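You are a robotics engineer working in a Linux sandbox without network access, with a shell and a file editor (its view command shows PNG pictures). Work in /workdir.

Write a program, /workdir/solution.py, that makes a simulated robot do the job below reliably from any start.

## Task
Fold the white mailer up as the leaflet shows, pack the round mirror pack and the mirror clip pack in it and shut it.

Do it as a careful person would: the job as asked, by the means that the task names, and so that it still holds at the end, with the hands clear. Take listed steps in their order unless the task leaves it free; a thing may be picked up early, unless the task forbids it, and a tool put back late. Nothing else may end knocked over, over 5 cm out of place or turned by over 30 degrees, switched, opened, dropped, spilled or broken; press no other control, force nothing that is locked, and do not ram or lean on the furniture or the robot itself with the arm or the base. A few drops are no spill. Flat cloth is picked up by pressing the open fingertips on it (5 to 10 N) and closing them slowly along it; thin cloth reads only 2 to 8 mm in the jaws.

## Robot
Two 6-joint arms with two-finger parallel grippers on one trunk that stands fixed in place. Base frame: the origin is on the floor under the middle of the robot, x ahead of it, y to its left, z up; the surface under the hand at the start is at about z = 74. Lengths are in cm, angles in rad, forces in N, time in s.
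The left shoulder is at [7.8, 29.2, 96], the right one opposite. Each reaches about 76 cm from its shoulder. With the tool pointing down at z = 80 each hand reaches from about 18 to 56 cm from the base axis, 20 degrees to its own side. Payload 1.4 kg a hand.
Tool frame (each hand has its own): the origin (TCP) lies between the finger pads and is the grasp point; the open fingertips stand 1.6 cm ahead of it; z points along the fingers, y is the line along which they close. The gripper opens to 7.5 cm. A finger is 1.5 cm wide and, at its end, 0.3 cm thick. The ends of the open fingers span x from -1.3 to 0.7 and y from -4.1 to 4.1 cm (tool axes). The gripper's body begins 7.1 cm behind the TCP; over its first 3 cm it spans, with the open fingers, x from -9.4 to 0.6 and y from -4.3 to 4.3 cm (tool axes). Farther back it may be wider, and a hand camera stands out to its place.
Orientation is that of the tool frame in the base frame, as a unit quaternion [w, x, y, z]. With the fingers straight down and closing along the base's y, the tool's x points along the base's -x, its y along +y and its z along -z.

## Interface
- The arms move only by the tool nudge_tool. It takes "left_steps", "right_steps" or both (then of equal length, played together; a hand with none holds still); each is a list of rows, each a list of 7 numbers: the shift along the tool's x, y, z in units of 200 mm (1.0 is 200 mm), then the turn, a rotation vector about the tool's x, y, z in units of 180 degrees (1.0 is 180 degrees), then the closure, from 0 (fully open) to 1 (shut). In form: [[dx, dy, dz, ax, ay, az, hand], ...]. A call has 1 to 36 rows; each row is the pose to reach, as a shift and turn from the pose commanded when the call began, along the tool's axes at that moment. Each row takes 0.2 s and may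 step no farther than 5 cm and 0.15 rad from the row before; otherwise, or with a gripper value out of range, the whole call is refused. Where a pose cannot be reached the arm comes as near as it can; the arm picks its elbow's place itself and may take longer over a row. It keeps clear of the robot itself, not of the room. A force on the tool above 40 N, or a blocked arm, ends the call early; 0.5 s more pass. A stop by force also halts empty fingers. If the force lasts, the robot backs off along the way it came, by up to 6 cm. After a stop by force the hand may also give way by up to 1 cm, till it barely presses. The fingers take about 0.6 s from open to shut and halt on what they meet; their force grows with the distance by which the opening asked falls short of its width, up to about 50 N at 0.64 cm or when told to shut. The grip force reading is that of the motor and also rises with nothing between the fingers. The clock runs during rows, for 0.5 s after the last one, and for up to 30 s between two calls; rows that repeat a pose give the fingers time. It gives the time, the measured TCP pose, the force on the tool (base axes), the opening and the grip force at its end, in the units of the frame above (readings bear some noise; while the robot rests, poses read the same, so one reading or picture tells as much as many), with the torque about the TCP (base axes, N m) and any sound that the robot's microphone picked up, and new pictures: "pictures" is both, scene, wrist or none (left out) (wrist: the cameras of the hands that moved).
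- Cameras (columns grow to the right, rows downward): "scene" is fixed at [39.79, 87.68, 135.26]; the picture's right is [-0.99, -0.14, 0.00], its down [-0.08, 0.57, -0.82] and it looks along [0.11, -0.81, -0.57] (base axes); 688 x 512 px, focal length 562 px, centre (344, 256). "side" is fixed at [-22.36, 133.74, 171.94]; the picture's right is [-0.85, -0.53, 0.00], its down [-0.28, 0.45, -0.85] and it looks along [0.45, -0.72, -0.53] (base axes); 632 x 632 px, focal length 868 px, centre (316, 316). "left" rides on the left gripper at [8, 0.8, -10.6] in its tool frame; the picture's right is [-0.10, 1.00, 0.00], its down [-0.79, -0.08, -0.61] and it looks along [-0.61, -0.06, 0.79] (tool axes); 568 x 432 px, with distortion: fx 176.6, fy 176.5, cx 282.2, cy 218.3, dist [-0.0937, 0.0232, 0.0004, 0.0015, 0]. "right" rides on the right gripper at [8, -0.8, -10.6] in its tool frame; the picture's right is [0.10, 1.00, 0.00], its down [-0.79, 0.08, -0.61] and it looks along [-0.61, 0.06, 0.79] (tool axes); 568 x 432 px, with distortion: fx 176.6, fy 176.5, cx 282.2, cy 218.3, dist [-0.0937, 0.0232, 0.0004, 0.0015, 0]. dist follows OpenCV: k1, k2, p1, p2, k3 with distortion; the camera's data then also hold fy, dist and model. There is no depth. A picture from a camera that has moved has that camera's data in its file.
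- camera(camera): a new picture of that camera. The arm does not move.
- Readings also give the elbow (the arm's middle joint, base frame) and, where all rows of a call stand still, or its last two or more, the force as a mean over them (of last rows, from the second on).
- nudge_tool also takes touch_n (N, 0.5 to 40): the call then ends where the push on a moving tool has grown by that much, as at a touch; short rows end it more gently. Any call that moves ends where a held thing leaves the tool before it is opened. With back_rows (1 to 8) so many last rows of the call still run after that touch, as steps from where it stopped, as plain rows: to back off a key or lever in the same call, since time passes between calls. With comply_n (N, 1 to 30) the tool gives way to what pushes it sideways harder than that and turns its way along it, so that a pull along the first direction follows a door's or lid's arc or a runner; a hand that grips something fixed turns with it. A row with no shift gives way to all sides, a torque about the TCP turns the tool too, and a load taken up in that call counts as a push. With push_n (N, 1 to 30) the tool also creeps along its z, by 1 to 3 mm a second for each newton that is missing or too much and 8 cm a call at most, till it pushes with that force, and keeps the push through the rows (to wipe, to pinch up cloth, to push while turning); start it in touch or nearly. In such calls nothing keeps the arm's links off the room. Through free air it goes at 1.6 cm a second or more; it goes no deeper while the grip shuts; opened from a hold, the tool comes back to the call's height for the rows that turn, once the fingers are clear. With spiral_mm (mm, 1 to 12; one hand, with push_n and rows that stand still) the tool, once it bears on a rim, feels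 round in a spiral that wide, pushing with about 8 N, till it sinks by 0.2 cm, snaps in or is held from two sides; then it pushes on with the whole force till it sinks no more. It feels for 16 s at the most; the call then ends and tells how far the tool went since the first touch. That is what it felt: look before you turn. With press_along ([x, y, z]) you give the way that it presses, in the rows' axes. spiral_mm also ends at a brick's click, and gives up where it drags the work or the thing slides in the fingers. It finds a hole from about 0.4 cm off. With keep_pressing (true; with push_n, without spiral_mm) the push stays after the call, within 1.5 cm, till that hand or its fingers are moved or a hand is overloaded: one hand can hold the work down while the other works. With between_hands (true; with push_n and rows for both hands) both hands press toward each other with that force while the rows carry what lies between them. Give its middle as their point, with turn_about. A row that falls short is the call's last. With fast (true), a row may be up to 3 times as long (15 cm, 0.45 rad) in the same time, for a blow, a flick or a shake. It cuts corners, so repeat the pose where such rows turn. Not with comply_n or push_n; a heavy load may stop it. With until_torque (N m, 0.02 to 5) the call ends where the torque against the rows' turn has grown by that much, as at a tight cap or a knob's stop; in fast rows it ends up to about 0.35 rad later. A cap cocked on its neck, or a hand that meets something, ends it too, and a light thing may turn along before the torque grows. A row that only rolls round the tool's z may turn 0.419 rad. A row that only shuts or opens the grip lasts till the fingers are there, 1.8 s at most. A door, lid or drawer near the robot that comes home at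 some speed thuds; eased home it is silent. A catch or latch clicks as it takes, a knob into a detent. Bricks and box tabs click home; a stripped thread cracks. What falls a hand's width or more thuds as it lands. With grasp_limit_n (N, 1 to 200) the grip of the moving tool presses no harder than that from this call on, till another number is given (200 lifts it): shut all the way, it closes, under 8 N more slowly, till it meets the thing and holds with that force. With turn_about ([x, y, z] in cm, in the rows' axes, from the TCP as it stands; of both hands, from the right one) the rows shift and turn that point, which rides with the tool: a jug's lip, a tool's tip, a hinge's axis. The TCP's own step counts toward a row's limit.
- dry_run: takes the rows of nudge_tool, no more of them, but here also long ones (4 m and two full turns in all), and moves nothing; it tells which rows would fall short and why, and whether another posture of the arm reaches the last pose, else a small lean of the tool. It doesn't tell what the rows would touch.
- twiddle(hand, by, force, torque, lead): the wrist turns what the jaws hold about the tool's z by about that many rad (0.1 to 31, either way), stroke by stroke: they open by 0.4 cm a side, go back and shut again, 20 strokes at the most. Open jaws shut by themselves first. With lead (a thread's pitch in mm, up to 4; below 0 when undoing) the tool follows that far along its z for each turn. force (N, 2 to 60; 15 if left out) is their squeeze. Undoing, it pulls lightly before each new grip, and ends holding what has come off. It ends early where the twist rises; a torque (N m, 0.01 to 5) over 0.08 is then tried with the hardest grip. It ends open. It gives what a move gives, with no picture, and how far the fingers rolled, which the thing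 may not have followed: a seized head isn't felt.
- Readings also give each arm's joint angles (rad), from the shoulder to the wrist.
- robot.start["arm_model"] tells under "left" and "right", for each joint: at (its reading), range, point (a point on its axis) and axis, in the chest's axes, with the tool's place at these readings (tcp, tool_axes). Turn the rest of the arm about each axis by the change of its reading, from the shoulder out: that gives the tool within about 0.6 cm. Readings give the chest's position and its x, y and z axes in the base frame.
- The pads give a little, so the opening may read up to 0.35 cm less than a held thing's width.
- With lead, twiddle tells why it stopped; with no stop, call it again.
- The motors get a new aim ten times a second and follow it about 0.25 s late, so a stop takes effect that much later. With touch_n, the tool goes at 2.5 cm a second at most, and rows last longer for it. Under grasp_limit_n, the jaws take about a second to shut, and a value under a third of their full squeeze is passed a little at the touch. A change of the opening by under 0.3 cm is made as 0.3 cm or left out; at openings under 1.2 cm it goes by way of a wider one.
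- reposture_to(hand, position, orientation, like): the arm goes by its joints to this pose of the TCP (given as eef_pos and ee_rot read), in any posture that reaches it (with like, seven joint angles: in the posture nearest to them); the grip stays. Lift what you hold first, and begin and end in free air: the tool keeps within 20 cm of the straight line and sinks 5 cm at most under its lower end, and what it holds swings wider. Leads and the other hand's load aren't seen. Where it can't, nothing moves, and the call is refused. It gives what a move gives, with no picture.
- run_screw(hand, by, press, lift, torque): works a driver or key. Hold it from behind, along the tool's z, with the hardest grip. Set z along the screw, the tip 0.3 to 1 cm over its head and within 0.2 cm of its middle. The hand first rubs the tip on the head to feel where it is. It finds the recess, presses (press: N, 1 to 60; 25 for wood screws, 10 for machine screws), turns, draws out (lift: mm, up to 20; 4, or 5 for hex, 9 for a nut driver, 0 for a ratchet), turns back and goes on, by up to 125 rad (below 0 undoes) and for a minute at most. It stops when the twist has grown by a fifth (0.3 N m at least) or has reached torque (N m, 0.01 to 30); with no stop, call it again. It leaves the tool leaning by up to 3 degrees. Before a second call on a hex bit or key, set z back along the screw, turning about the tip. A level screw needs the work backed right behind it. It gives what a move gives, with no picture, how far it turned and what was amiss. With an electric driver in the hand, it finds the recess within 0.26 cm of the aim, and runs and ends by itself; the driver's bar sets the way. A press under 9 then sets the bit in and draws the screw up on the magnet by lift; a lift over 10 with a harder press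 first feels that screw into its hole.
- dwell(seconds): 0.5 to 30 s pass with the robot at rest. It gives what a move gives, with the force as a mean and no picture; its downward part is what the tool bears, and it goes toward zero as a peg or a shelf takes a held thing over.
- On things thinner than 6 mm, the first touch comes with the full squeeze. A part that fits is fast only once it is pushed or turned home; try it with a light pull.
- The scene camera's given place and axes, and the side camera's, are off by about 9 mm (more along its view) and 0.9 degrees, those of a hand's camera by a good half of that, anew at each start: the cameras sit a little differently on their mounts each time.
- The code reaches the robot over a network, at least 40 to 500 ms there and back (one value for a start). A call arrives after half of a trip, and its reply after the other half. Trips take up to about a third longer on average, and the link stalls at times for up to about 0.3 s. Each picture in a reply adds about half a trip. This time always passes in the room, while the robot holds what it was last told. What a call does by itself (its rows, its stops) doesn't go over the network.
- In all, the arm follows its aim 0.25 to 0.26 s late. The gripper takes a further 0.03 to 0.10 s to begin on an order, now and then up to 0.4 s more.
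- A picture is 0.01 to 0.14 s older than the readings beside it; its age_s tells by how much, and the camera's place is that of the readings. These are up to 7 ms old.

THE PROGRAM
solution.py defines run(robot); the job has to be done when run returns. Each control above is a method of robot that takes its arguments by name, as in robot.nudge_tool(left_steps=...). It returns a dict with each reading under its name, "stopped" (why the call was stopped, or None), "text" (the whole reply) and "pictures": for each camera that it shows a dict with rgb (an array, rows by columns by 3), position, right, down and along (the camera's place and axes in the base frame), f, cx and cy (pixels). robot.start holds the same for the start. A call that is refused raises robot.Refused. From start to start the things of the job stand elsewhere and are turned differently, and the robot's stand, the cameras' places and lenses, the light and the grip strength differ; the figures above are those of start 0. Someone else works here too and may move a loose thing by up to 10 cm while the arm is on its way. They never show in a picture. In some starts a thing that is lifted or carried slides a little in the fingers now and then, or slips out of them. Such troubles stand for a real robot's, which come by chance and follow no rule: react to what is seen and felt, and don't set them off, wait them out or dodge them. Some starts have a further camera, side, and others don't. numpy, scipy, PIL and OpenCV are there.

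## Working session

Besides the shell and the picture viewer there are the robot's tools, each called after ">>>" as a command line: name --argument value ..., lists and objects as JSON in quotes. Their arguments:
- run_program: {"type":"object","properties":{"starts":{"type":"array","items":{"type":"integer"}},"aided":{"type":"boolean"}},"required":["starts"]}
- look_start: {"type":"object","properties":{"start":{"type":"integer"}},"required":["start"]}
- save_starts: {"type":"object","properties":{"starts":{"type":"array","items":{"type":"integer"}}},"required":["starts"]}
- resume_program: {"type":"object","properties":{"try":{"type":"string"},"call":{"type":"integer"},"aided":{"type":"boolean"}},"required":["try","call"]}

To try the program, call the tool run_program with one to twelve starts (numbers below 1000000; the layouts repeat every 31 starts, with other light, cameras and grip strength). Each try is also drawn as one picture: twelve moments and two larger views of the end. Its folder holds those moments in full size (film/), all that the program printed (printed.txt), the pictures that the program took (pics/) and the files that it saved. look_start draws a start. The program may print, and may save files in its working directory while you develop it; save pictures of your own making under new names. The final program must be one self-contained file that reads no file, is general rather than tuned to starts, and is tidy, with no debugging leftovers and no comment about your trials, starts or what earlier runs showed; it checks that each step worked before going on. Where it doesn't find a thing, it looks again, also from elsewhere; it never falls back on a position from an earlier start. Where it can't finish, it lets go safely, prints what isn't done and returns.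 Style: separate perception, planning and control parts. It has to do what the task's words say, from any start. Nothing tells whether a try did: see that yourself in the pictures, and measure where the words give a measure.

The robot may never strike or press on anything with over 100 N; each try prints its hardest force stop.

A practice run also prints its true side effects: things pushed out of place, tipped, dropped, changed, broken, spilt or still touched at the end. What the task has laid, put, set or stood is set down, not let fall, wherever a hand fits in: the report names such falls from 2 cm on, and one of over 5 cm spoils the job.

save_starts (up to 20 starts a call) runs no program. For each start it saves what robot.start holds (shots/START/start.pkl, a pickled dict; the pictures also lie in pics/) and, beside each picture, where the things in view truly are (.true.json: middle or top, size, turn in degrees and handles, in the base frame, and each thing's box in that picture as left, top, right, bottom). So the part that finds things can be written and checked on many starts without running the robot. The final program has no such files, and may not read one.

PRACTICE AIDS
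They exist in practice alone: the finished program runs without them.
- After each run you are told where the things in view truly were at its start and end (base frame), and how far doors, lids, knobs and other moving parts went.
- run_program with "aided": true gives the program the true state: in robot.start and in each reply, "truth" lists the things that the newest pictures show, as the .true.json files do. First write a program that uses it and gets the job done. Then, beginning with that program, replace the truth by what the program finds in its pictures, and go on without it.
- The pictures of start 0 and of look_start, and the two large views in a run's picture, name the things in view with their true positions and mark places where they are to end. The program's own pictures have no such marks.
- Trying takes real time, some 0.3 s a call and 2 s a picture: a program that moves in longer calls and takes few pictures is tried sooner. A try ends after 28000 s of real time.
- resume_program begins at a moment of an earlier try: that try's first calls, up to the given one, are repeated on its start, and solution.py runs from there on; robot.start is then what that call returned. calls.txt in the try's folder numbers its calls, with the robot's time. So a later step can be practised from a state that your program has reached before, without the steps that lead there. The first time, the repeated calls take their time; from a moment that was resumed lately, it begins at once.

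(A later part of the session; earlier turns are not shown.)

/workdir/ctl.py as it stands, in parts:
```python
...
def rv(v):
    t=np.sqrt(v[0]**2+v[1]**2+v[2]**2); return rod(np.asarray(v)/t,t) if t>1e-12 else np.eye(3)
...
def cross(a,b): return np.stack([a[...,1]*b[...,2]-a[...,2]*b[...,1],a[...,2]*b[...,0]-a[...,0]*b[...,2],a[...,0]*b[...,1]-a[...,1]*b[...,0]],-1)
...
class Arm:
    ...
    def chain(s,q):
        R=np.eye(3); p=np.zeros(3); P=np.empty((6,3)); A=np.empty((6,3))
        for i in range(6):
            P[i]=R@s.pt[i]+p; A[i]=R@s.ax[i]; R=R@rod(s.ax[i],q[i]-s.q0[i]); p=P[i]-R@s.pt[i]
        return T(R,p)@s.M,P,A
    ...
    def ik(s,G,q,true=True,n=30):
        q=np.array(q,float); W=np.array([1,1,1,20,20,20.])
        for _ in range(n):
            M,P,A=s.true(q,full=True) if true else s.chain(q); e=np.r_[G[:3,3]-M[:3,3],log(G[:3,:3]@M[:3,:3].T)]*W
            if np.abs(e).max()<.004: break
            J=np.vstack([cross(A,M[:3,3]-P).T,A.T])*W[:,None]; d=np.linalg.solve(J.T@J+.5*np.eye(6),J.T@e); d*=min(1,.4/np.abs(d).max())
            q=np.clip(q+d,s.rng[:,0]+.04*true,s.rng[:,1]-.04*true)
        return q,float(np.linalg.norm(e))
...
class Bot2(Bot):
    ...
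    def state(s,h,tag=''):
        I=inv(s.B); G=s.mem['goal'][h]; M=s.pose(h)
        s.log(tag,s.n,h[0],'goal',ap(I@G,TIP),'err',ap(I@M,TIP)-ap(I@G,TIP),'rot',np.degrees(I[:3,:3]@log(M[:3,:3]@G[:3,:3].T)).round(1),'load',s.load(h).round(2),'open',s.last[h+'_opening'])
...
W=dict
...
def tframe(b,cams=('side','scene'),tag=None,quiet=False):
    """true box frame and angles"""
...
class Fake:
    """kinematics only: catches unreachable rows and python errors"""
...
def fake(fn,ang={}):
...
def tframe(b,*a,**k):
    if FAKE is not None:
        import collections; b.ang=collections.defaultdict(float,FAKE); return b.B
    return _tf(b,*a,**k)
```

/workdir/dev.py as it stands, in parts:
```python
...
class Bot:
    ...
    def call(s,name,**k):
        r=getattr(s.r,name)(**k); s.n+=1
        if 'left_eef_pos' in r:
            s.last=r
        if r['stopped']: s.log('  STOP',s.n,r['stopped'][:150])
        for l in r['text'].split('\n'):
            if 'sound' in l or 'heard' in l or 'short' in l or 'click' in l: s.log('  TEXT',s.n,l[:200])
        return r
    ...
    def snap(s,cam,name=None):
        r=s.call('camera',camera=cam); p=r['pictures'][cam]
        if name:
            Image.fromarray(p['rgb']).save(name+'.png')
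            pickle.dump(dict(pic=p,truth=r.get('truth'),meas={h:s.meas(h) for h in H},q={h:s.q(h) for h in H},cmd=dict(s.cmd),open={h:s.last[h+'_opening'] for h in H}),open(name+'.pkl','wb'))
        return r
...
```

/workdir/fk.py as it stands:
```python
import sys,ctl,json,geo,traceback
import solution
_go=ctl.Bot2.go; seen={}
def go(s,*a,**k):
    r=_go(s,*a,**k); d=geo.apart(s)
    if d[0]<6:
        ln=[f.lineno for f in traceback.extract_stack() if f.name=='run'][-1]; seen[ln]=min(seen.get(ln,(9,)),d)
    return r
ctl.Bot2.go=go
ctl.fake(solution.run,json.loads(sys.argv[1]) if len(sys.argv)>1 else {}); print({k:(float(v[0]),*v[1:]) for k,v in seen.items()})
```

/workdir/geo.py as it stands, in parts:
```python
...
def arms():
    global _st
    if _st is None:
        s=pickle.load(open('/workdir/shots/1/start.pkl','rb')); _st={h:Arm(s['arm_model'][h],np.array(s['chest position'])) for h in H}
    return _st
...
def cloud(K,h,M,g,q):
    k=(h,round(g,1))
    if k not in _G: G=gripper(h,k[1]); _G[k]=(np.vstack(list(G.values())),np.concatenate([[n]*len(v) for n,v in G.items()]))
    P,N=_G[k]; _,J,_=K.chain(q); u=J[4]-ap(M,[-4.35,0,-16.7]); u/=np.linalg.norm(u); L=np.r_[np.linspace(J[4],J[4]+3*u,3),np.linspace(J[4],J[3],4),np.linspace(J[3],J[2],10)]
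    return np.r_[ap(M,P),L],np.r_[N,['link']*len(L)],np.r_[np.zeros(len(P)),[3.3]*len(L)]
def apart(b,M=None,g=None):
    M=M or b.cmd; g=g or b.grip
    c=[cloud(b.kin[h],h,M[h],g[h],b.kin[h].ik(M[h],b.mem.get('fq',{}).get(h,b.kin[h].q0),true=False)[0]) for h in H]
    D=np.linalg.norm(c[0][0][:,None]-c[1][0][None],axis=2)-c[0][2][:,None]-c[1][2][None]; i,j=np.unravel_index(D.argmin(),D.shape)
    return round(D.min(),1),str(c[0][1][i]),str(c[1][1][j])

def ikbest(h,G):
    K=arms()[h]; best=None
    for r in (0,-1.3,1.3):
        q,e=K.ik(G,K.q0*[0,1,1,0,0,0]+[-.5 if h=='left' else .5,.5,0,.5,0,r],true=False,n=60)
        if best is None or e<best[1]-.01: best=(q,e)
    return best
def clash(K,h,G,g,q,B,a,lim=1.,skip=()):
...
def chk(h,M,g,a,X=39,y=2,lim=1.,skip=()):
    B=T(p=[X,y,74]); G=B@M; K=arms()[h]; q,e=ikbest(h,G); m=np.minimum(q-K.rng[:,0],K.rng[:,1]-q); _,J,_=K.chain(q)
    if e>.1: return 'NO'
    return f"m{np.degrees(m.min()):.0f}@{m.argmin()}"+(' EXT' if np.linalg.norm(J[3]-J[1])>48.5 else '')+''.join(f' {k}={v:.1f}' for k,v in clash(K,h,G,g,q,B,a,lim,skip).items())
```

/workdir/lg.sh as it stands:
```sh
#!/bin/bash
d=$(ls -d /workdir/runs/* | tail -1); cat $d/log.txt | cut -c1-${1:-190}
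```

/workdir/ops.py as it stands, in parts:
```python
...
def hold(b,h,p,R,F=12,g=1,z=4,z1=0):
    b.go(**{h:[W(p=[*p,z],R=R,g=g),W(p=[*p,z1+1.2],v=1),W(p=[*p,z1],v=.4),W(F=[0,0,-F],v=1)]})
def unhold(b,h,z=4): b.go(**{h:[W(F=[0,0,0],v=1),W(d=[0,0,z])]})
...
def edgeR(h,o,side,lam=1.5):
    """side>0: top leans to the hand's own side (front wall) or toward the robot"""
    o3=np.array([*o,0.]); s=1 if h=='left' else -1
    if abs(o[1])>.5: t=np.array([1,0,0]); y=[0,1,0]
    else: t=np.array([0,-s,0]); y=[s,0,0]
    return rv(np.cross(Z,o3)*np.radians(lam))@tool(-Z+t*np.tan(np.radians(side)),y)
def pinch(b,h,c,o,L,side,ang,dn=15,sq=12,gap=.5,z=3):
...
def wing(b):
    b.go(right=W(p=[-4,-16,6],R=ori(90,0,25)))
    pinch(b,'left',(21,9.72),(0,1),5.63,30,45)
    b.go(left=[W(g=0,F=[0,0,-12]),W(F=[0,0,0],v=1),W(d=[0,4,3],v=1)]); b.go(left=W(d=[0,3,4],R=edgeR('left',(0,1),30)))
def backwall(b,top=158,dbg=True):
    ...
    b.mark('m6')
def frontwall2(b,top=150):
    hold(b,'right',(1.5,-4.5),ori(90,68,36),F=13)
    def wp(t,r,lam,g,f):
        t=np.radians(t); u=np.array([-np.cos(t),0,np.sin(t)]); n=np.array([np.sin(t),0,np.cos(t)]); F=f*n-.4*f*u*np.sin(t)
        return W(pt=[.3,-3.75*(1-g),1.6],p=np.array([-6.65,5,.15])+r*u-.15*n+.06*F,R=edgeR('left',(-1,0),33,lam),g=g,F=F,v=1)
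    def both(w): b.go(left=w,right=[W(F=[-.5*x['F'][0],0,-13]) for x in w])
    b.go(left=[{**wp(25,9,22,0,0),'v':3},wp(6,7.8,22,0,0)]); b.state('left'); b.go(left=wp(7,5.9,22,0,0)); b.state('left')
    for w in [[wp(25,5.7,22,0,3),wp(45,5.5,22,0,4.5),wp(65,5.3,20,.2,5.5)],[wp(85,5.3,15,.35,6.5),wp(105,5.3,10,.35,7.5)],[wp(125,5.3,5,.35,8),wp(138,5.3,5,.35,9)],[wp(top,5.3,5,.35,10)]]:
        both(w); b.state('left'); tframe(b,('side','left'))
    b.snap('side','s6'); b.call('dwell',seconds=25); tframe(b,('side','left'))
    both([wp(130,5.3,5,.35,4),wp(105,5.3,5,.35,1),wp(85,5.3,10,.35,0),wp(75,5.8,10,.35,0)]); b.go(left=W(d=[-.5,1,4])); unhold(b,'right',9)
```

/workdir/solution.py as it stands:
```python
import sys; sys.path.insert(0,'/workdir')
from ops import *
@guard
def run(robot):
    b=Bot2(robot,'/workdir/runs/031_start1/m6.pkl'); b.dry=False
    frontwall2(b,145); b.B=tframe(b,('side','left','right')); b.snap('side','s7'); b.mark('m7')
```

>>> resume_program --try "031_start1" --call 194 --aided true

```text
start 1: the program ran to its end; ended at 322 s after 26 calls; force stops 0; side effects: none; picture: runs/034_start1/film.png
truly, at the start (base frame, cm): white mailer middle [41.9, 0.4, 74.1], turned -102.0 degrees; round mirror pack middle [47.3, 37.3, 75.0], turned 138.0 degrees; white mailer inside top [42.3, 0.3, 74.3], turned -102.0 degrees; mirror clip pack middle [47.7, -33.3, 75.0], turned -54.0 degrees; white mailer right front ear middle [29.4, -10.8, 74.1], turned to -0.0 degrees (shut 90.0, open 0.0); white mailer left front ear middle [35.0, 15.6, 74.1], turned to -0.0 degrees (shut 90.0, open 0.0); white mailer right outer wall middle [38.9, -13.5, 74.1], turned to 0.0 degrees (shut 90.0, open 0.0); white mailer right wall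 top middle [38.1, -17.1, 74.1], turned to 0.0 degrees (shut 90.0, open 0.0); white mailer left wall top middle [45.6, 17.9, 74.1], turned to 0.0 degrees (shut 90.0, open 0.0); white mailer left outer wall middle [44.8, 14.3, 74.1], turned to 0.0 degrees (shut 90.0, open 0.0); white mailer right inner wall middle [37.4, -20.7, 74.1], turned to 0.0 degrees (shut 90.0, open 0.0); white mailer left inner wall middle [46.3, 21.4, 74.1], turned to 0.0 degrees (shut 90.0, open 0.0); white mailer front wall middle [32.1, 2.4, 74.1], turned to 0.0 degrees (shut 90.0, open 0.0); white mailer right back ear middle [48.7, -14.9, 74.1], turned to 0.0 degrees (shut 90.0, open 0.0); white mailer left back ear middle [54.3, 11.5, 74.1], turned to 0.0 degrees (shut 90.0, open 0.0); white mailer back wall middle [51.7, -1.7, 74.1], turned to -0.0 degrees (shut 90.0, open 0.0)
truly, at the end (base frame, cm): white mailer middle [40.4, 2.9, 74.1], turned -95.0 degrees; round mirror pack middle [47.3, 37.3, 75.0], turned 138.0 degrees; white mailer inside top [40.8, 2.8, 74.3], turned -95.0 degrees; mirror clip pack middle [47.7, -33.3, 75.0], turned -54.0 degrees; white mailer back wall middle [47.4, 2.2, 77.5], turned to 82.7 degrees (shut 90.0, open 0.0); white mailer front wall middle [30.5, 3.8, 74.8], turned to 12.0 degrees (shut 90.0, open 0.0); white mailer right lid wing middle [50.6, -10.4, 86.1], turned to 0.1 degrees (shut 90.0, open 0.0); white mailer lid middle [51.6, 1.8, 86.0], turned to -28.8 degrees (shut 90.0, open 0.0); white mailer right outer wall middle [39.0, -11.3, 74.2], turned to 0.4 degrees (shut 90.0, open 0.0); white mailer right back ear middle [48.1, -10.7, 77.1], turned to -40.0 degrees (shut 90.0, open 0.0); white mailer left front ear middle [31.9, 17.2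, 74.8], turned to 0.0 degrees (shut 90.0, open 0.0); white mailer right wall top middle [38.7, -14.9, 74.2], turned to -0.0 degrees (shut 90.0, open 0.0); white mailer right front ear middle [29.3, -9.6, 74.8], turned to 0.0 degrees (shut 90.0, open 0.0); white mailer left outer wall middle [41.7, 17.0, 74.2], turned to 0.1 degrees (shut 90.0, open 0.0); white mailer right inner wall middle [38.3, -18.6, 74.2], turned to -0.0 degrees (shut 90.0, open 0.0); white mailer left wall top middle [42.1, 20.7, 74.2], turned to -0.0 degrees (shut 90.0, open 0.0)
truly, parts that move: white mailer right front ear turns from 90 (shut) to 0 (open) degrees: -0 at the start, -0 to -0 on the way, 0 at the end; white mailer left front ear turns from 90 (shut) to 0 (open) degrees: -0 at the start, -0 to -0 on the way, 0 at the end; white mailer right outer wall turns from 90 (shut) to 0 (open) degrees: 0 at the start, 0 to 0.5 on the way, 0.4 at the end; white mailer right wall top turns from 90 (shut) to 0 (open) degrees: 0 at the start, 0 to 0 on the way, -0 at the end; white mailer left wall top turns from 90 (shut) to 0 (open) degrees: 0 at the start, 0 to 0 on the way, -0 at the end; white mailer left outer wall turns from 90 (shut) to 0 (open) degrees: 0 at the start, 0 to 0.2 on the way, 0.1 at the end; white mailer right inner wall turns from 90 (shut) to 0 (open) degrees: 0 at the start, 0 to 0 on the way, -0 at the end; white mailer left inner wall turns from 90 (shut) to 0 (open) degrees: 0 at the start, 0 to 0 on the way, -0 at the end
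```

```bash
cd /workdir && ./lg.sh 200
```

```text
 196 l goal [-11.07   4.5    2.52] err [-0.26 -0.23 -0.  ] rot [-0.3  0.4 -0.7] load [ 0.97  0.83 -0.02 -0.1   0.08 -0.05] open 7.46
 197 l goal [-9.17  4.5   2.43] err [-0.51  0.11 -0.16] rot [ 0.1  0.8 -0.4] load [ 2.54 -1.09 -1.97  0.08  0.19 -0.07] open 7.49
 198 l goal [-5.97  4.5   6.25] err [ 3.14 -0.7   1.91] rot [-1.9 -6.5  1.8] load [-1.71  1.36  2.09 -0.08 -0.35  0.19] open 5.98
T 200 [40.4  2.8] -5.6 bw=83 fw=12 l=-29 rbe=-40
 201 l goal [-2.69  4.5   5.77] err [3.21 0.9  0.53] rot [ 1.5 -6.7  2.8] load [ 0.8  -1.25 -0.57  0.24  0.15  0.03] open 4.79
T 203 [40.4  2.8] -5.6 bw=83 fw=12 lbe=-39 llw=15 l=-29 rbe=-40
 204 l goal [-0.16  4.5   3.85] err [ 1.47  1.6  -1.32] rot [ 3.6 -3.   1.9] load [-0.84  0.1   1.06  0.18  0.08 -0.01] open 4.79
T 206 [40.4  2.8] -5.6 bw=83 fw=12 lbe=-39 rbe=-40
 207 l goal [0.24 4.5  3.28] err [ 0.65  2.   -1.95] rot [ 4.3 -1.4  1.8] load [-0.69 -0.22  1.95  0.37  0.18 -0.02] open 4.79
T 209 [40.4  2.8] -5.6 bw=83 fw=12 lbe=-39 rbe=-40
T 213 [40.4  2.9] -5.6 bw=83 fw=12 lbe=-39 rbe=-40
T 219 [40.4  2.9] -5.6 bw=83 fw=12 l=-29 rbe=-40
MARK m7 call 220
MARK end call 220
```

```bash
cd /workdir && cat runs/031_start1/log.txt | cut -c1-200; ls runs/034_start1/film; cat runs/034_start1/calls.txt | head -12 | cut -c1-150; cat mont.py
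```

```text
P 7.73,-0.09|0.28,0.02 7.09,-0.07|-0.40,0.02 6.99,-0.01|-0.08,0.05 6.98,-0.01|-0.09,0.04 3.60,3.23|-0.71,0.23
T 190 [38.7  2.2] 2.4 bw=82 fw=11 lbe=-40 rbe=-40
T 194 [38.7  2.2] 2.4 bw=82 fw=11 l=-29 rbe=-40
MARK m6 call 194
 196 l goal [-9.15  5.46  2.31] err [-0.44  0.43 -0.39] rot [0.8 1.1 0. ] load [-0.03 -0.3   0.88  0.04 -0.06  0.02] open 7.49
 198 l goal [-6.51  5.46  5.72] err [ 0.03  0.99 -0.29] rot [ 2.  -0.7  0.8] load [ 5.74 -1.61  2.63  0.13  0.52 -0.07] open 6.12
T 200 [39.6  2.5] -1.1 bw=82 fw=52 l=-29 rbe=-40
 201 l goal [-5.45  5.46  5.47] err [2.31 0.3  0.19] rot [ 0.5 -4.8  1.1] load [ 2.92 -1.16  0.32  0.15 -0.02  0.02] open 2.9
T 203 [39.8  2.6] -2.1 bw=83 fw=97 lbe=-39 l=-29 rbe=-40
 204 l goal [-2.76  5.46  3.86] err [0.12 0.24 0.67] rot [0.2 0.2 1. ] load [  6.04  -1.73 -11.72  -0.04  -0.18  -0.04] open 0.94
T 206 [40.   2.6] -2.9 bw=83 fw=110 lbe=-39 rbe=-40
 207 l goal [-2.22  5.46  3.13] err [-0.46  0.24  1.32] rot [0.  1.1 0.7] load [  7.83  -3.02 -18.26  -0.04   0.11  -0.04] open 0.91
T 209 [40.   2.6] -2.9 bw=83 fw=110 lbe=-39 rbe=-40
  STOP 212 stopped in row 13 (right hand): the force on the tool passed its limit at 40 N (the readings are from after the stop); the commanded pose is now the m
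MARK end call 212
00_273s.png
01_273s.png
02_288s.png
03_288s.png
04_288s.png
05_288s.png
06_315s.png
07_315s.png
08_315s.png
09_315s.png
10_322s.png
11_322s.png
1 0.1 s dry_run
2 2.8 s nudge_tool
3 2.9 s dry_run
4 5.0 s nudge_tool
5 5.0 s camera
6 5.2 s dry_run
7 8.6 s nudge_tool
8 8.7 s camera
9 8.8 s dry_run
10 10.8 s nudge_tool
11 10.9 s camera
12 11.1 s dry_run
import sys,glob
from PIL import Image, ImageDraw
def mont(files,out,cols=4,w=400,crop=None):
    ims=[]
    for f in files:
        im=Image.open(f).convert('RGB')
        if crop: im=im.crop(crop)
        im=im.resize((w,int(w*im.height/im.width)),Image.LANCZOS); ImageDraw.Draw(im).text((3,3),f.split('/')[-1][:-4],fill=(255,255,0)); ims.append(im)
    h=max(i.height for i in ims); W=Image.new('RGB',(w*min(cols,len(ims)),h*((len(ims)+cols-1)//cols)))
    for k,im in enumerate(ims): W.paste(im,((k%cols)*w,(k//cols)*h))
    W.save(out)
if __name__=='__main__':
    a=sys.argv[1:]; cols=int(a[0]); w=int(a[1]); crop=None; a=a[2:]
    if ',' in a[0]: crop=tuple(map(int,a[0].split(','))); a=a[1:]
    mont(a,'/workdir/v/m.png',cols,w,crop)
```

```bash
cd /workdir && cat > feas.py <<'E'
"""offline: feasibility of an op over box poses"""
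import sys,ctl,geo,collections,os
from ops import *
ctl.fake(lambda r:None); ctl.Bot2.log=lambda *a:None
_go=ctl.Bot2.go; st={}
def go(s,*a,**k):
    r=_go(s,*a,**k)
    for h in H:
        K=s.kin[h]; q=s.mem['fq'].get(h,K.q0); m=np.degrees(np.minimum(q-K.rng[:,0],K.rng[:,1]-q)); _,J,_=K.chain(q)
        st['m']=min(st.get('m',(99,)),(round(m.min()),h[0]+str(m.argmin())))
        st['e']=max(st.get('e',0),np.linalg.norm(J[3]-J[1]))
        P,N,rr=cloud(K,h,s.cmd[h],s.grip[h],q); st['p']=min(st.get('p',99),np.maximum(P[:,0]-rr-16.5,P[:,2]-rr-85).min())
    st['a']=min(st.get('a',99),geo.apart(s)[0]); return r
ctl.Bot2.go=go
def feas(fn,X,y,yaw,ang={}):
    ctl.FAKE=ang; b=Bot2(ctl.Fake(),'/workdir/runs/016_start1/m1.pkl'); b.dry=False
    for h in H: b.kin[h].x*=0
    b.B=T(p=[36,0,74]); _go(b,left=W(p=[0,14,12],R=DOWN,g=1),right=W(p=[0,-14,12],R=DOWN,g=1)); b.B=T(Rz(yaw),[X,y,74]); st.clear()
    try: fn(b)
    except RuntimeError: return 'NO'
    return 'm%d%s e%.0f p%.0f a%.0f'%(*st['m'],st['e'],st['p'],st['a'])
def grid(fn,Xs,ys,yaws=(0,)):
    for y in ys:
        for w in yaws: print('y',y,'yaw',w,' | '.join(f'{X}: '+feas(fn,X,y,w) for X in Xs),flush=True)
E
cat > t.py <<'E'
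from feas import *
def fp(b):
    b.go(right=W(p=[0,-18,10],R=ori(90,60,30),g=1)); pinch(b,'left',(-6.65,3),(-1,0),6.65,25,58,gap=.45)
print('front pinch'); grid(fp,(33,35,37,40),(2,6))
def wb(b): wing(b); backwall(b,140,False)
print('wing+back'); grid(wb,(33,35,37,39,41),(2,6))
print('front sweep'); grid(frontwall2,(33,35,37,40),(2,6))
E
time python3 t.py
```

```text
fake ok
front pinch
y 2 yaw 0 33: NO | 35: NO | 37: NO | 40: NO
y 6 yaw 0 33: NO | 35: NO | 37: NO | 40: NO
wing+back
y 2 yaw 0 33: m12l2 e52 p1 a2 | 35: NO | 37: NO | 39: NO | 41: NO
y 6 yaw 0 33: m6l3 e49 p1 a1 | 35: NO | 37: NO | 39: NO | 41: NO
front sweep
y 2 yaw 0 33: m10l2 e39 p-3 a4 | 35: m13l2 e39 p-2 a4 | 37: m15l2 e39 p-1 a4 | 40: m20l2 e39 p2 a5
y 6 yaw 0 33: m3l2 e39 p-3 a4 | 35: m6l2 e39 p-2 a4 | 37: m9l2 e39 p-1 a4 | 40: m14l2 e39 p2 a4
real	0m20.315s
user	0m18.015s
sys	0m2.222s
```

```bash
cd /workdir && cat > t.py <<'E'
from geo import *
from ops import edgeR,Z
K=arms()['left']
for X in (34,37,40):
  for cy in (-4,2,8):
    o=[]
    for side in (0,15,30,40):
        R=edgeR('left',(-1,0),side); q=None; last=None
        for a in range(-20,90,4):
            Ra=rv(np.cross([-1,0,0],Z)*np.radians(a))@R; sg=np.sign(R[:,1]@[-1,0,0])
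            G=T(p=[X,0,74])@at([-6.3,cy,.3],Ra,[-.3,-3.5*sg,1.6])
            if q is None: q,e=ikbest('left',G)
            else: q,e=K.ik(G,q,true=False)
            m=np.degrees(np.minimum(q-K.rng[:,0],K.rng[:,1]-q))
            if a>0 and (e>.1 or m.min()<6): break
            last=a
        o.append(f'{side}:{last}@{m.argmin()}')
    print(X,cy,o)
E
python3 t.py
```

```text
34 -4 ['0:32@3', '15:48@3', '30:60@3', '40:68@3']
34 2 ['0:40@3', '15:52@3', '30:60@3', '40:68@3']
34 8 ['0:44@3', '15:52@3', '30:60@3', '40:64@3']
37 -4 ['0:28@3', '15:44@3', '30:56@3', '40:64@3']
37 2 ['0:36@3', '15:48@3', '30:56@3', '40:60@3']
37 8 ['0:40@3', '15:48@3', '30:56@3', '40:60@3']
40 -4 ['0:24@3', '15:36@3', '30:48@3', '40:60@3']
40 2 ['0:32@3', '15:40@3', '30:52@3', '40:56@3']
40 8 ['0:36@3', '15:44@3', '30:52@3', '40:56@3']
```

```bash
cd /workdir && python3 - <<'E'
s=open('ops.py').read()
i=s.index('def frontwall2')
s=s[:i]+'''def frontwall2(b,top=150,y=3.5,t0=11):
    hold(b,'right',(1.5,-4.5),ori(90,68,36),F=13)
    def wp(t,lam,g,f,c,h=1.2,out=0,v=1):
        u=np.array([-np.cos(np.radians(t)),0,np.sin(np.radians(t))]); n=np.array([u[2],0,-u[0]]); F=f*n-c*u
        a=np.radians(max(t,90-lam)); p=np.array([-6.65-out,y,.15])+6.65*u-.15*n-h*np.array([-np.cos(a),0,np.sin(a)])
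        return W(pt=[.3,-3.75*(1-g),1.6],p=p+.06*F,R=edgeR('left',(-1,0),33,lam),g=g,F=F,v=v)
    def both(w): b.go(left=w,right=[W(F=[-.7*x['F'][0],0,-13]) for x in w])
    b.go(left=[wp(t0,22,0,0,0,-2,1.2,3),wp(t0,22,0,0,0,1,.8,.7)]); b.state('left')
    for w in [[wp(t0,22,0,0,3,1,0,.4)],[wp(t0+4,22,0,2,3,1,0,.3),wp(25,22,0,3,3,1,0,.5),wp(45,22,0,4,2,1.1),wp(65,20,.2,5.5,2)],[wp(85,15,.35,6.5,4),wp(105,10,.35,7.5,4)],[wp(125,5,.35,8,2),wp(138,5,.35,9,0)],[wp(top,5,.35,10,-1)]]:
        both(w); b.state('left'); tframe(b,('side','left'))
    b.snap('side','s6'); b.call('dwell',seconds=25); tframe(b,('side','left'))
    both([wp(130,5,.35,4,0),wp(105,5,.35,1,0),wp(85,10,.35,0,0),wp(70,15,.35,0,0)]); b.go(left=W(d=[-.5,1,4])); unhold(b,'right',9)
'''
open('ops.py','w').write(s)
E
python3 fk.py
```

```text
fake ok
{6: (2.9, 'body', 'body')}
```

>>> resume_program --try "031_start1" --call 194 --aided true

```text
start 1: the program ran to its end; ended at 323 s after 28 calls; force stops 0; side effects: none; picture: runs/035_start1/film.png
truly, at the start (base frame, cm): white mailer middle [41.9, 0.4, 74.1], turned -102.0 degrees; round mirror pack middle [47.3, 37.3, 75.0], turned 138.0 degrees; white mailer inside top [42.3, 0.3, 74.3], turned -102.0 degrees; mirror clip pack middle [47.7, -33.3, 75.0], turned -54.0 degrees; white mailer right front ear middle [29.4, -10.8, 74.1], turned to -0.0 degrees (shut 90.0, open 0.0); white mailer left front ear middle [35.0, 15.6, 74.1], turned to -0.0 degrees (shut 90.0, open 0.0); white mailer right outer wall middle [38.9, -13.5, 74.1], turned to 0.0 degrees (shut 90.0, open 0.0); white mailer right wall top middle [38.1, -17.1, 74.1], turned to 0.0 degrees (shut 90.0, open 0.0); white mailer left wall top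 middle [45.6, 17.9, 74.1], turned to 0.0 degrees (shut 90.0, open 0.0); white mailer left outer wall middle [44.8, 14.3, 74.1], turned to 0.0 degrees (shut 90.0, open 0.0); white mailer right inner wall middle [37.4, -20.7, 74.1], turned to 0.0 degrees (shut 90.0, open 0.0); white mailer left inner wall middle [46.3, 21.4, 74.1], turned to 0.0 degrees (shut 90.0, open 0.0); white mailer front wall middle [32.1, 2.4, 74.1], turned to 0.0 degrees (shut 90.0, open 0.0); white mailer right back ear middle [48.7, -14.9, 74.1], turned to 0.0 degrees (shut 90.0, open 0.0); white mailer left back ear middle [54.3, 11.5, 74.1], turned to 0.0 degrees (shut 90.0, open 0.0); white mailer back wall middle [51.7, -1.7, 74.1], turned to -0.0 degrees (shut 90.0, open 0.0)
truly, at the end (base frame, cm): white mailer middle [39.5, 2.6, 74.1], turned -91.0 degrees; round mirror pack middle [47.3, 37.3, 75.0], turned 138.0 degrees; white mailer inside top [39.9, 2.6, 74.3], turned -91.0 degrees; mirror clip pack middle [47.7, -33.3, 75.0], turned -54.0 degrees; white mailer front wall middle [31.6, 2.8, 77.2], turned to 66.7 degrees (shut 90.0, open 0.0); white mailer back wall middle [46.6, 2.5, 77.5], turned to 82.6 degrees (shut 90.0, open 0.0); white mailer lid middle [50.9, 2.4, 86.0], turned to -29.1 degrees (shut 90.0, open 0.0); white mailer right lid wing middle [50.7, -9.8, 86.1], turned to 0.1 degrees (shut 90.0, open 0.0); white mailer left front ear middle [31.9, 16.3, 77.1], turned to 0.0 degrees (shut 90.0, open 0.0); white mailer right back ear middle [48.2, -10.4, 77.1], turned to -39.7 degrees (shut 90.0, open 0.0); white mailer right outer wall middle [39.2, -11.5, 74.2], turned to 0.1 degrees (shut 90.0, open 0.0); white mailer right front ear middle [31.3, -10.7,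 77.1], turned to 0.0 degrees (shut 90.0, open 0.0); white mailer right wall top middle [39.1, -15.2, 74.2], turned to -0.0 degrees (shut 90.0, open 0.0); white mailer left outer wall middle [39.9, 16.8, 74.2], turned to 0.1 degrees (shut 90.0, open 0.0); white mailer right inner wall middle [39.1, -18.9, 74.2], turned to -0.0 degrees (shut 90.0, open 0.0); white mailer tuck flap middle [56.6, 2.3, 93.6], turned to 0.2 degrees (shut 90.0, open 0.0)
truly, parts that move: white mailer right front ear turns from 90 (shut) to 0 (open) degrees: -0 at the start, -0 to -0 on the way, 0 at the end; white mailer left front ear turns from 90 (shut) to 0 (open) degrees: -0 at the start, -0 to -0 on the way, 0 at the end; white mailer right outer wall turns from 90 (shut) to 0 (open) degrees: 0 at the start, 0 to 0.1 on the way, 0.1 at the end; white mailer right wall top turns from 90 (shut) to 0 (open) degrees: 0 at the start, 0 to 0 on the way, -0 at the end; white mailer left wall top turns from 90 (shut) to 0 (open) degrees: 0 at the start, 0 to 0 on the way, -0 at the end; white mailer left outer wall turns from 90 (shut) to 0 (open) degrees: 0 at the start, 0 to 0.2 on the way, 0.1 at the end; white mailer right inner wall turns from 90 (shut) to 0 (open) degrees: 0 at the start, 0 to 0 on the way, -0 at the end; white mailer left inner wall turns from 90 (shut) to 0 (open) degrees: 0 at the start, 0 to 0 on the way, 0 at the end
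```

```bash
cd /workdir && ./lg.sh 200
```

```text
 196 l goal [-10.28   3.     2.05] err [-0.07 -0.09  0.02] rot [ 0.   0.  -0.2] load [ 0.77  0.52 -0.44 -0.14  0.07 -0.09] open 7.46
 197 l goal [-9.3   3.    2.02] err [-0.14  0.24 -0.02] rot [0.1 0.3 0.1] load [ 3.84 -2.46 -3.02  0.23 -0.06  0.11] open 7.49
T 199 [38.8  2.3] 2.4 bw=82 fw=11 l=-29 rbe=-40
 200 l goal [-6.13  3.    6.35] err [ 0.53  0.61 -0.05] rot [ 0.9 -0.8  0.7] load [ 3.36 -2.32  0.59  0.22 -0.26  0.32] open 6.12
T 202 [39.2  2.5] 0.3 bw=83 fw=65 l=-29 rbe=-40
 203 l goal [-2.67  3.    5.85] err [ 1.14  0.56 -0.09] rot [ 1.  -2.3  1.4] load [ 3.81 -0.3  -3.03  0.14  0.07 -0.03] open 4.93
T 205 [39.3  2.6] -0.3 bw=83 fw=113 lbe=-39 l=-29 rbe=-40
 206 l goal [0.06 3.   4.04] err [-1.68  0.31  0.07] rot [0.1 4.3 0.8] load [  8.52  -1.55 -10.65   0.05  -0.08  -0.16] open 4.97
T 208 [39.3  2.6] -0.3 bw=83 fw=113 lbe=-39 l=-29 rbe=-40
 209 l goal [0.52 3.   3.48] err [-2.33  0.27 -0.01] rot [-0.2  5.7  0.6] load [  9.97  -1.45 -11.62   0.14   0.01  -0.24] open 5.0
T 211 [39.3  2.6] -0.3 bw=83 fw=113 lbe=-39 l=-29 rbe=-40
T 215 [39.4  2.6] -0.5 bw=83 fw=114 lbe=-39 l=-29 rbe=-40
T 221 [39.5  2.6] -1.3 bw=83 fw=67 l=-29 rbe=-40
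MARK m7 call 222
MARK end call 222
```

```bash
cd /workdir && cat > t.py <<'E'
from geo import *
from ops import edgeR,Z
A=dict(bw=80,l=-26,lbe=-20,rbe=-20,llw=17)
X,Y=40,2; B=T(p=[X,Y,74]); K=arms()
def push(t,lam,g,y,side,off=0):
    u=np.array([-np.cos(np.radians(t)),0,np.sin(np.radians(t))]); n=np.array([u[2],0,-u[0]])
    return at(np.array([-6.65,y,.15])+5.45*u+off*n,edgeR('left',(-1,0),side,lam),[.3,-3.75*(1-g),1.6])
def cl(h,M,g):
    G=B@M; q,e=ikbest(h,G); return cloud(K[h],h,G,g,q)
def dist(a,b): return (np.linalg.norm(a[0][:,None]-b[0][None],axis=2)-a[2][:,None]-b[2][None]).min()
PL=[cl('left',push(t,l,.35,3.5,33,o),.35) for t,l,o in((105,10,3),(145,5,2))]
print(chk('left',push(145,5,.35,3.5,33),.35,{**A,'fw':145},X,Y,skip=('f+','f-')))
for p in ((2,-4.5),(3,-6.5),(3,-8.5)):
  for yaw,az,tl in ((90,68,36),(90,90,20),(90,90,30),(90,70,20),(60,80,25),(120,80,25),(0,90,20),(0,70,25)):
    M=at([*p,.3],ori(yaw,az,tl)); o={}
    q,e=ikbest('right',B@M)
    for fw in (70,90,110,130,145):
        for k,v in clash(K['right'],'right',B@M,1,q,B,{**A,'fw':fw},1.5).items(): o[k]=min(o.get(k,9),v)
    c=cl('right',M,1); m=np.degrees(np.minimum(q-K['right'].rng[:,0],K['right'].rng[:,1]-q))
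    print(p,yaw,az,tl,'e%.1f m%d@%d'%(e,m.min(),m.argmin()),'apart %.1f'%min(dist(c,x) for x in PL),' '.join(f'{k}={v:.1f}' for k,v in o.items()))
E
python3 t.py
```

```text
m61@5
(2, -4.5) 90 68 36 e0.0 m58@2 apart 2.5 body:fw=0.3 body:rfe=0.9 f+:fw=0.2 f+:rfe=1.2
(2, -4.5) 90 90 20 e0.0 m56@3 apart 0.5 
(2, -4.5) 90 90 30 e0.0 m62@4 apart 1.9 body:bw=1.5 body:l=1.5
(2, -4.5) 90 70 20 e0.0 m66@3 apart 0.2 f+:fw=1.1
(2, -4.5) 60 80 25 e0.0 m65@3 apart 0.8 body:l=1.1 f+:fw=1.1
(2, -4.5) 120 80 25 e0.0 m36@5 apart 0.9 f+:fw=0.4 f-:fw=1.4
(2, -4.5) 0 90 20 e0.0 m53@3 apart 4.9 body:bw=0.7 f-:bw=0.0 f+:bw=0.2 f+:l=0.1 f-:l=0.0 wrist:l=1.2 body:l=0.0 link:l=-0.0 link:tf=0.1 body:rbe=0.8 f-:rbe=1.2 body:rlw=0.0 f-:rlw=0.1 wrist:rlw=1.2 link:rlw=0.6
(2, -4.5) 0 70 25 e0.0 m70@3 apart 5.6 body:bw=1.3 f-:bw=0.9 f+:bw=1.4 body:l=0.0 f-:l=0.9 f+:l=1.4 body:rbe=1.3 f-:rbe=1.2 body:rlw=0.0 f-:rlw=0.9
(3, -6.5) 90 68 36 e0.0 m58@2 apart 4.3 body:fw=1.1 body:rfe=0.9 f+:fw=1.1 f+:rfe=1.3
(3, -6.5) 90 90 20 e0.0 m56@3 apart 2.0 body:bw=1.4 body:l=1.2 body:rlw=1.1
(3, -6.5) 90 90 30 e0.0 m59@5 apart 3.6 body:bw=1.3 body:l=1.3 body:rbe=1.2 body:rlw=1.0
(3, -6.5) 90 70 20 e0.0 m63@5 apart 1.7 
(3, -6.5) 60 80 25 e0.0 m64@3 apart 2.0 f-:bw=1.3 body:l=0.3 f-:l=1.3 body:rlw=1.2
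(3, -6.5) 120 80 25 e0.0 m33@5 apart 1.9 f+:fw=1.2
(3, -6.5) 0 90 20 e0.0 m52@3 apart 6.8 body:bw=1.4 f-:bw=0.0 f+:bw=0.0 f+:l=0.0 f-:l=0.2 wrist:l=0.8 body:l=0.0 link:l=-1.0 link:tf=-0.9 body:rbe=0.9 f-:rbe=0.2 f+:rlw=0.4 f-:rlw=0.1 wrist:rlw=0.4 body:rlw=0.0 link:rlw=-1.0
(3, -6.5) 0 70 25 e0.0 m69@3 apart 7.5 f-:bw=0.3 f+:bw=0.5 body:l=0.0 f-:l=0.5 f+:l=0.5 body:rbe=1.4 f-:rbe=0.4 f+:rbe=1.4 body:rlw=0.0 f-:rlw=0.3 f+:rlw=0.6
(3, -8.5) 90 68 36 e0.0 m55@2 apart 6.1 body:rfe=0.9 f+:fw=1.5 f+:rfe=1.4
(3, -8.5) 90 90 20 e0.0 m57@3 apart 3.8 body:rlw=1.3
(3, -8.5) 90 90 30 e0.0 m57@5 apart 5.4 body:rlw=1.3
(3, -8.5) 90 70 20 e0.0 m61@5 apart 3.7 
(3, -8.5) 60 80 25 e0.0 m65@3 apart 3.8 f-:bw=1.3 body:l=0.3 f-:l=1.3 body:rlw=0.8
(3, -8.5) 120 80 25 e0.0 m30@5 apart 3.8 f+:fw=1.2
(3, -8.5) 0 90 20 e0.0 m53@3 apart 8.7 f-:bw=0.0 f+:bw=0.0 body:l=0.0 f-:l=1.1 f+:l=0.0 link:l=-0.1 link:tf=0.4 body:rbe=1.5 f-:rbe=0.0 f+:rbe=0.1 f+:rlw=0.1 f-:rlw=0.3 wrist:rlw=0.4 body:rlw=0.0 link:rlw=-0.9
(3, -8.5) 0 70 25 e0.0 m69@4 apart 9.3 f-:bw=0.9 f+:bw=0.7 body:l=0.0 f+:l=0.9 f-:rbe=0.8 f+:rbe=0.8 body:rlw=0.0 f-:rlw=0.6 f+:rlw=0.6
```

```bash
cd /workdir && sed -i "s/hold(b,'right',(1.5,-4.5),ori(90,68,36),F=13)/hold(b,'right',(3,-7.8),ori(90,80,25),F=16)/; s/W(F=\[-.7\*x\['F'\]\[0\],0,-13\])/W(F=[-.6*x['F'][0],0,-16])/" ops.py && python3 fk.py
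```

```text
fake ok
{6: (5.5, 'f+', 'body')}
```

>>> resume_program --try "031_start1" --call 194 --aided true

```text
start 1: the program ran to its end; ended at 323 s after 28 calls; force stops 0; side effects: none; picture: runs/036_start1/film.png
truly, at the start (base frame, cm): white mailer middle [41.9, 0.4, 74.1], turned -102.0 degrees; round mirror pack middle [47.3, 37.3, 75.0], turned 138.0 degrees; white mailer inside top [42.3, 0.3, 74.3], turned -102.0 degrees; mirror clip pack middle [47.7, -33.3, 75.0], turned -54.0 degrees; white mailer right front ear middle [29.4, -10.8, 74.1], turned to -0.0 degrees (shut 90.0, open 0.0); white mailer left front ear middle [35.0, 15.6, 74.1], turned to -0.0 degrees (shut 90.0, open 0.0); white mailer right outer wall middle [38.9, -13.5, 74.1], turned to 0.0 degrees (shut 90.0, open 0.0); white mailer right wall top middle [38.1, -17.1, 74.1], turned to 0.0 degrees (shut 90.0, open 0.0); white mailer left wall top middle [45.6, 17.9, 74.1], turned to 0.0 degrees (shut 90.0, open 0.0); white mailer left outer wall middle [44.8, 14.3, 74.1], turned to 0.0 degrees (shut 90.0, open 0.0); white mailer right inner wall middle [37.4, -20.7, 74.1], turned to 0.0 degrees (shut 90.0, open 0.0); white mailer left inner wall middle [46.3, 21.4, 74.1], turned to 0.0 degrees (shut 90.0, open 0.0); white mailer front wall middle [32.1, 2.4, 74.1], turned to 0.0 degrees (shut 90.0, open 0.0); white mailer right back ear middle [48.7, -14.9, 74.1], turned to 0.0 degrees (shut 90.0, open 0.0); white mailer left back ear middle [54.3, 11.5, 74.1], turned to 0.0 degrees (shut 90.0, open 0.0); white mailer back wall middle [51.7, -1.7, 74.1], turned to -0.0 degrees (shut 90.0, open 0.0)
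truly, at the end (base frame, cm): white mailer middle [40.4, 2.9, 74.1], turned -96.0 degrees; round mirror pack middle [47.3, 37.3, 75.0], turned 138.0 degrees; white mailer inside top [40.8, 2.8, 74.3], turned -96.0 degrees; mirror clip pack middle [47.7, -33.3, 75.0], turned -54.0 degrees; white mailer front wall middle [33.3, 3.7, 77.4], turned to 81.2 degrees (shut 90.0, open 0.0); white mailer right lid wing middle [50.3, -10.6, 86.1], turned to 0.1 degrees (shut 90.0, open 0.0); white mailer right back ear middle [47.9, -10.8, 77.1], turned to -41.5 degrees (shut 90.0, open 0.0); white mailer right outer wall middle [38.8, -11.3, 74.2], turned to 0.1 degrees (shut 90.0, open 0.0); white mailer back wall middle [47.4, 2.1, 77.5], turned to 82.8 degrees (shut 90.0, open 0.0); white mailer lid middle [51.6, 1.6, 86.0], turned to -29.0 degrees (shut 90.0, open 0.0); white mailer right front ear middle [31.7, -9.7, 77.3], turned to -1.0 degrees (shut 90.0, open 0.0); white mailer left front ear middle [34.7, 17.1, 77.3], turned to -1.0 degrees (shut 90.0, open 0.0); white mailer right wall top middle [38.4, -14.9, 74.2], turned to -0.0 degrees (shut 90.0, open 0.0); white mailer right inner wall middle [38.0, -18.5, 74.2], turned to -0.0 degrees (shut 90.0, open 0.0); white mailer left outer wall middle [42.0, 17.0, 74.2], turned to 0.0 degrees (shut 90.0, open 0.0); white mailer tuck flap middle [57.2, 1.0, 93.7], turned to 0.2 degrees (shut 90.0, open 0.0)
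truly, parts that move: white mailer right front ear turns from 90 (shut) to 0 (open) degrees: -0 at the start, -3.9 to -0 on the way, -1 at the end; white mailer left front ear turns from 90 (shut) to 0 (open) degrees: -0 at the start, -3.9 to -0 on the way, -1 at the end; white mailer right outer wall turns from 90 (shut) to 0 (open) degrees: 0 at the start, 0 to 0.3 on the way, 0.1 at the end; white mailer right wall top turns from 90 (shut) to 0 (open) degrees: 0 at the start, 0 to 0 on the way, -0 at the end; white mailer left wall top turns from 90 (shut) to 0 (open) degrees: 0 at the start, 0 to 0 on the way, 0 at the end; white mailer left outer wall turns from 90 (shut) to 0 (open) degrees: 0 at the start, 0 to 0 on the way, 0 at the end; white mailer right inner wall turns from 90 (shut) to 0 (open) degrees: 0 at the start, 0 to 0 on the way, -0 at the end; white mailer left inner wall turns from 90 (shut) to 0 (open) degrees: 0 at the start, 0 to 0 on the way, 0 at the end
```

```bash
cd /workdir && ./lg.sh 200
```

```text
 196 l goal [-10.28   3.     2.05] err [-0.07 -0.04 -0.  ] rot [-0.   0.  -0.2] load [ 0.54  0.15 -0.17 -0.03  0.07 -0.04] open 7.46
 197 l goal [-9.3   3.    2.02] err [-0.24  0.14 -0.06] rot [ 0.1  0.4 -0.1] load [ 4.24 -1.2  -2.34  0.06  0.03 -0.  ] open 7.49
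T 199 [38.7  2.2] 2.3 bw=83 fw=11 l=-29 rbe=-40
 200 l goal [-6.13  3.    6.35] err [ 0.16  1.87 -0.96] rot [ 3.6 -0.2  1.5] load [ 3.58 -3.03  3.28  0.3   0.1   0.23] open 6.09
T 202 [40.1  2.8] -5.1 bw=83 fw=49 l=-29 rbe=-42
 203 l goal [-2.67  3.    5.85] err [-0.24  1.26 -0.98] rot [2.8 0.4 1. ] load [ 5.72 -0.27 -2.22  0.05  0.27 -0.08] open 5.04
T 205 [40.2  2.8] -5.6 bw=83 fw=82 l=-29 rbe=-42
 206 l goal [0.06 3.   4.04] err [-0.55  1.03 -0.78] rot [2.1 1.5 0.9] load [ 5.48 -0.94 -5.02  0.08 -0.08  0.01] open 5.04
T 208 [40.3  2.9] -5.6 bw=83 fw=121 lbe=-40 rbe=-42
 209 l goal [0.52 3.   3.48] err [-0.34  0.95 -0.67] rot [1.8 1.2 1.1] load [ 5.81 -0.85 -5.98  0.11 -0.08 -0.04] open 5.04
T 211 [40.3  2.9] -5.6 bw=83 fw=135 lbe=-40 rbe=-42
T 215 [40.4  2.8] -6.2 bw=83 fw=137 lbe=-40 lfe=-4 rbe=-42 rfe=-4
T 221 [40.4  2.9] -6.4 bw=83 fw=81 l=-29 rbe=-42
MARK m7 call 222
MARK end call 222
```

```bash
cd /workdir && ls runs/030_start1 && cat runs/030_start1/log.txt | cut -c1-170; ls runs/030_start1/*.py 2>/dev/null && cat runs/030_start1/solution.py
```

```text
calls.txt
end.pkl
film
film.png
log.txt
m4.pkl
m5.pkl
m6.pkl
pics
printed.txt
s4.pkl
s4.png
s5.pkl
s5.png
s6.pkl
s6.png
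s7.pkl
s7.png
solution.py
 150 l goal [20.5  11.69  1.29] err [-0.05  0.04 -0.1 ] rot [-0.3 -0.1 -0. ] load [ 0.13 -0.22  0.48  0.14  0.05 -0.03] open 0.24
 151 l goal [ 2.83 11.97 13.47] err [-0.86  0.2  -1.03] rot [0.3 2.6 0.3] load [-2.59 -1.77  2.51  0.45  0.18  0.15] open 0.24
T 153 [35.   5.3] 5.1 bw=104 llw=9
 154 l goal [ 1.2  11.97 12.85] err [-1.09  0.13 -1.02] rot [0.3 3.1 0.4] load [-5.91 -0.21 -0.07  0.26  0.64 -0.05] open 0.24
T 156 [34.9  5.3] 5.6 bw=115 llw=9 l=-10
 157 l goal [-0.3  11.97 11.75] err [-1.24  0.07 -0.92] rot [0.4 3.2 0.3] load [-5.44  0.18 -3.89 -0.04  0.73 -0.07] open 0.32
T 159 [34.9  5.3] 5.6 bw=130 llw=9 l=-24
 160 l goal [-1.44 11.97 10.28] err [-1.3   0.08 -0.78] rot [0.1 4.6 0.3] load [ -4.27  -4.3  -10.67  -0.45   0.21   0.78] open 0.32
T 162 [34.9  5.3] 5.6 bw=142 lbe=-13 llw=8 l=-36 rbe=-13
 163 l goal [-2.07 11.97  8.79] err [-1.22  0.03 -0.18] rot [-1.1  4.3  0.3] load [ -0.16  -8.23 -18.31  -0.52   0.22   0.61] open 0.32
T 165 [34.9  5.3] 5.6 bw=150 lbe=-36 llw=9 l=-44 rbe=-36
T 173 [34.9  5.3] 5.5 bw=84 lbe=-41 llw=15 l=-26 rbe=-41
MARK m4 call 173
 drag [ 4.63 -3.58] [ 2.94 -3.44]
 drag [-0.67 -0.16] [-0.29  0.61]
 drag [ 0.23 -0.13] [0.07 0.01]
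T 181 [38.6  2.2] 2.4 bw=83 lbe=-40 llw=15 rbe=-40
MARK m5 call 181
P 7.66,-0.08|0.17,0.04 7.27,-0.07|0.34,0.06 3.57,3.91|-0.23,0.15
T 189 [38.7  2.3] 2.6 tilt 1 74.2 bw=79 l=-33 rbe=-38
MARK m6 call 189
 191 l goal [-9.03  5.46  2.45] err [-0.28  0.53 -0.3 ] rot [1.  0.8 0.2] load [-0.37 -1.1  -0.17  0.06 -0.16  0.09] open 7.49
 193 l goal [-6.51  5.46  5.72] err [ 3.62 -1.1   2.06] rot [-2.8 -8.2  1.5] load [-1.06  0.35  3.07  0.22  0.23  0.05] open 5.39
T 195 [38.7  2.3] 2.6 bw=83 lbe=-39 l=-32 rbe=-38
 196 l goal [-5.45  5.46  5.47] err [ 4.83 -0.47  1.13] rot [ -1.2 -10.5   1.6] load [ 0.48 -0.33  1.53  0.24  0.32 -0.08] open 3.29
T 198 [38.7  2.3] 2.6 bw=83 lbe=-39 llw=15 l=-32 rbe=-38
 199 l goal [-2.76  5.46  3.86] err [ 3.27  0.52 -0.51] rot [ 1.5 -7.3  1.3] load [ 0.19  1.02  2.25  0.02  0.33 -0.13] open 0.0
T 201 [38.7  2.3] 2.6 bw=83 lbe=-39 llw=15 l=-32 rbe=-38
 202 l goal [-2.22  5.46  3.13] err [ 2.58  1.   -1.13] rot [ 2.3 -5.6  1.1] load [-0.96  0.26  2.53  0.19  0.14 -0.03] open 0.0
T 204 [38.7  2.3] 2.6 bw=83 lbe=-39 llw=15 rbe=-38
T 210 [38.7  2.3] 2.6 bw=83 l=-32 rbe=-38
MARK end call 211
runs/030_start1/solution.py
import sys; sys.path.insert(0,'/workdir')
from ops import *
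@guard
def run(robot):
    b=Bot2(robot,'/workdir/runs/026_start1/m3.pkl'); b.dry=False
    unhold(b,'right'); backwall(b); b.B=tframe(b); b.mark('m4'); b.snap('side','s4')
    b.go(left=[W(d=[-6,3,0]),W(p=[-3,18,12],R=ori(-90,-60,25),g=1)])
    drag(b,39,2,0,P=((-2,8.5),(-2,-8.5)),R=(ori(-90,-60,25),ori(90,60,25))); b.B=tframe(b); b.mark('m5')
    if ctl.FAKE is not None: b.B=T(Rz(0),[39,2,74])
    frontwall(b); b.B=tframe(b); b.snap('side','s7')
```

```bash
cd /workdir && cat > t.py <<'E'
from geo import *
from ops import edgeR,Z
K=arms()['left']; A=dict(bw=82,l=-18,llw=15)
for X,Y in ((40,0),(40,3)):
  B=T(p=[X,Y,74])
  for cy in (3,6,8):
    o=[]
    for side in (15,25,35):
        R=edgeR('left',(-1,0),side); q=None; last=None
        for a in range(0,90,3):
            Ra=rv(np.cross([-1,0,0],Z)*np.radians(a))@R; sg=np.sign(R[:,1]@[-1,0,0])
            G=B@at([-6.3,cy,.3],Ra,[.3,-3.5*sg,1.6])
            if q is None: q,e=ikbest('left',G)
            else: q,e=K.ik(G,q,true=False)
            m=np.degrees(np.minimum(q-K.rng[:,0],K.rng[:,1]-q)); c=clash(K,'left',G,.05,q,B,{**A,'fw':0},1.5)
            if a>0 and (e>.1 or m.min()<6 or c): break
            last=a
        o.append(f'{side}:{last} {list(c) or m.argmin()}')
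    print(X,Y,cy,o)
E
python3 t.py
```

```text
40 0 3 ["15:33 ['link:l']", "25:33 ['link:l']", "35:33 ['link:l']"]
40 0 6 ["15:33 ['link:l']", "25:33 ['link:l']", "35:33 ['link:l', 'link:llw']"]
40 0 8 ["15:33 ['link:l']", "25:33 ['link:l', 'link:llw']", "35:30 ['link:llw']"]
40 3 3 ["15:33 ['link:l']", "25:33 ['link:l']", "35:33 ['link:l']"]
40 3 6 ["15:33 ['link:l']", "25:33 ['link:l']", "35:30 ['link:llw']"]
40 3 8 ["15:33 ['link:l']", "25:33 ['link:l', 'link:llw']", "35:30 ['link:llw']"]
```

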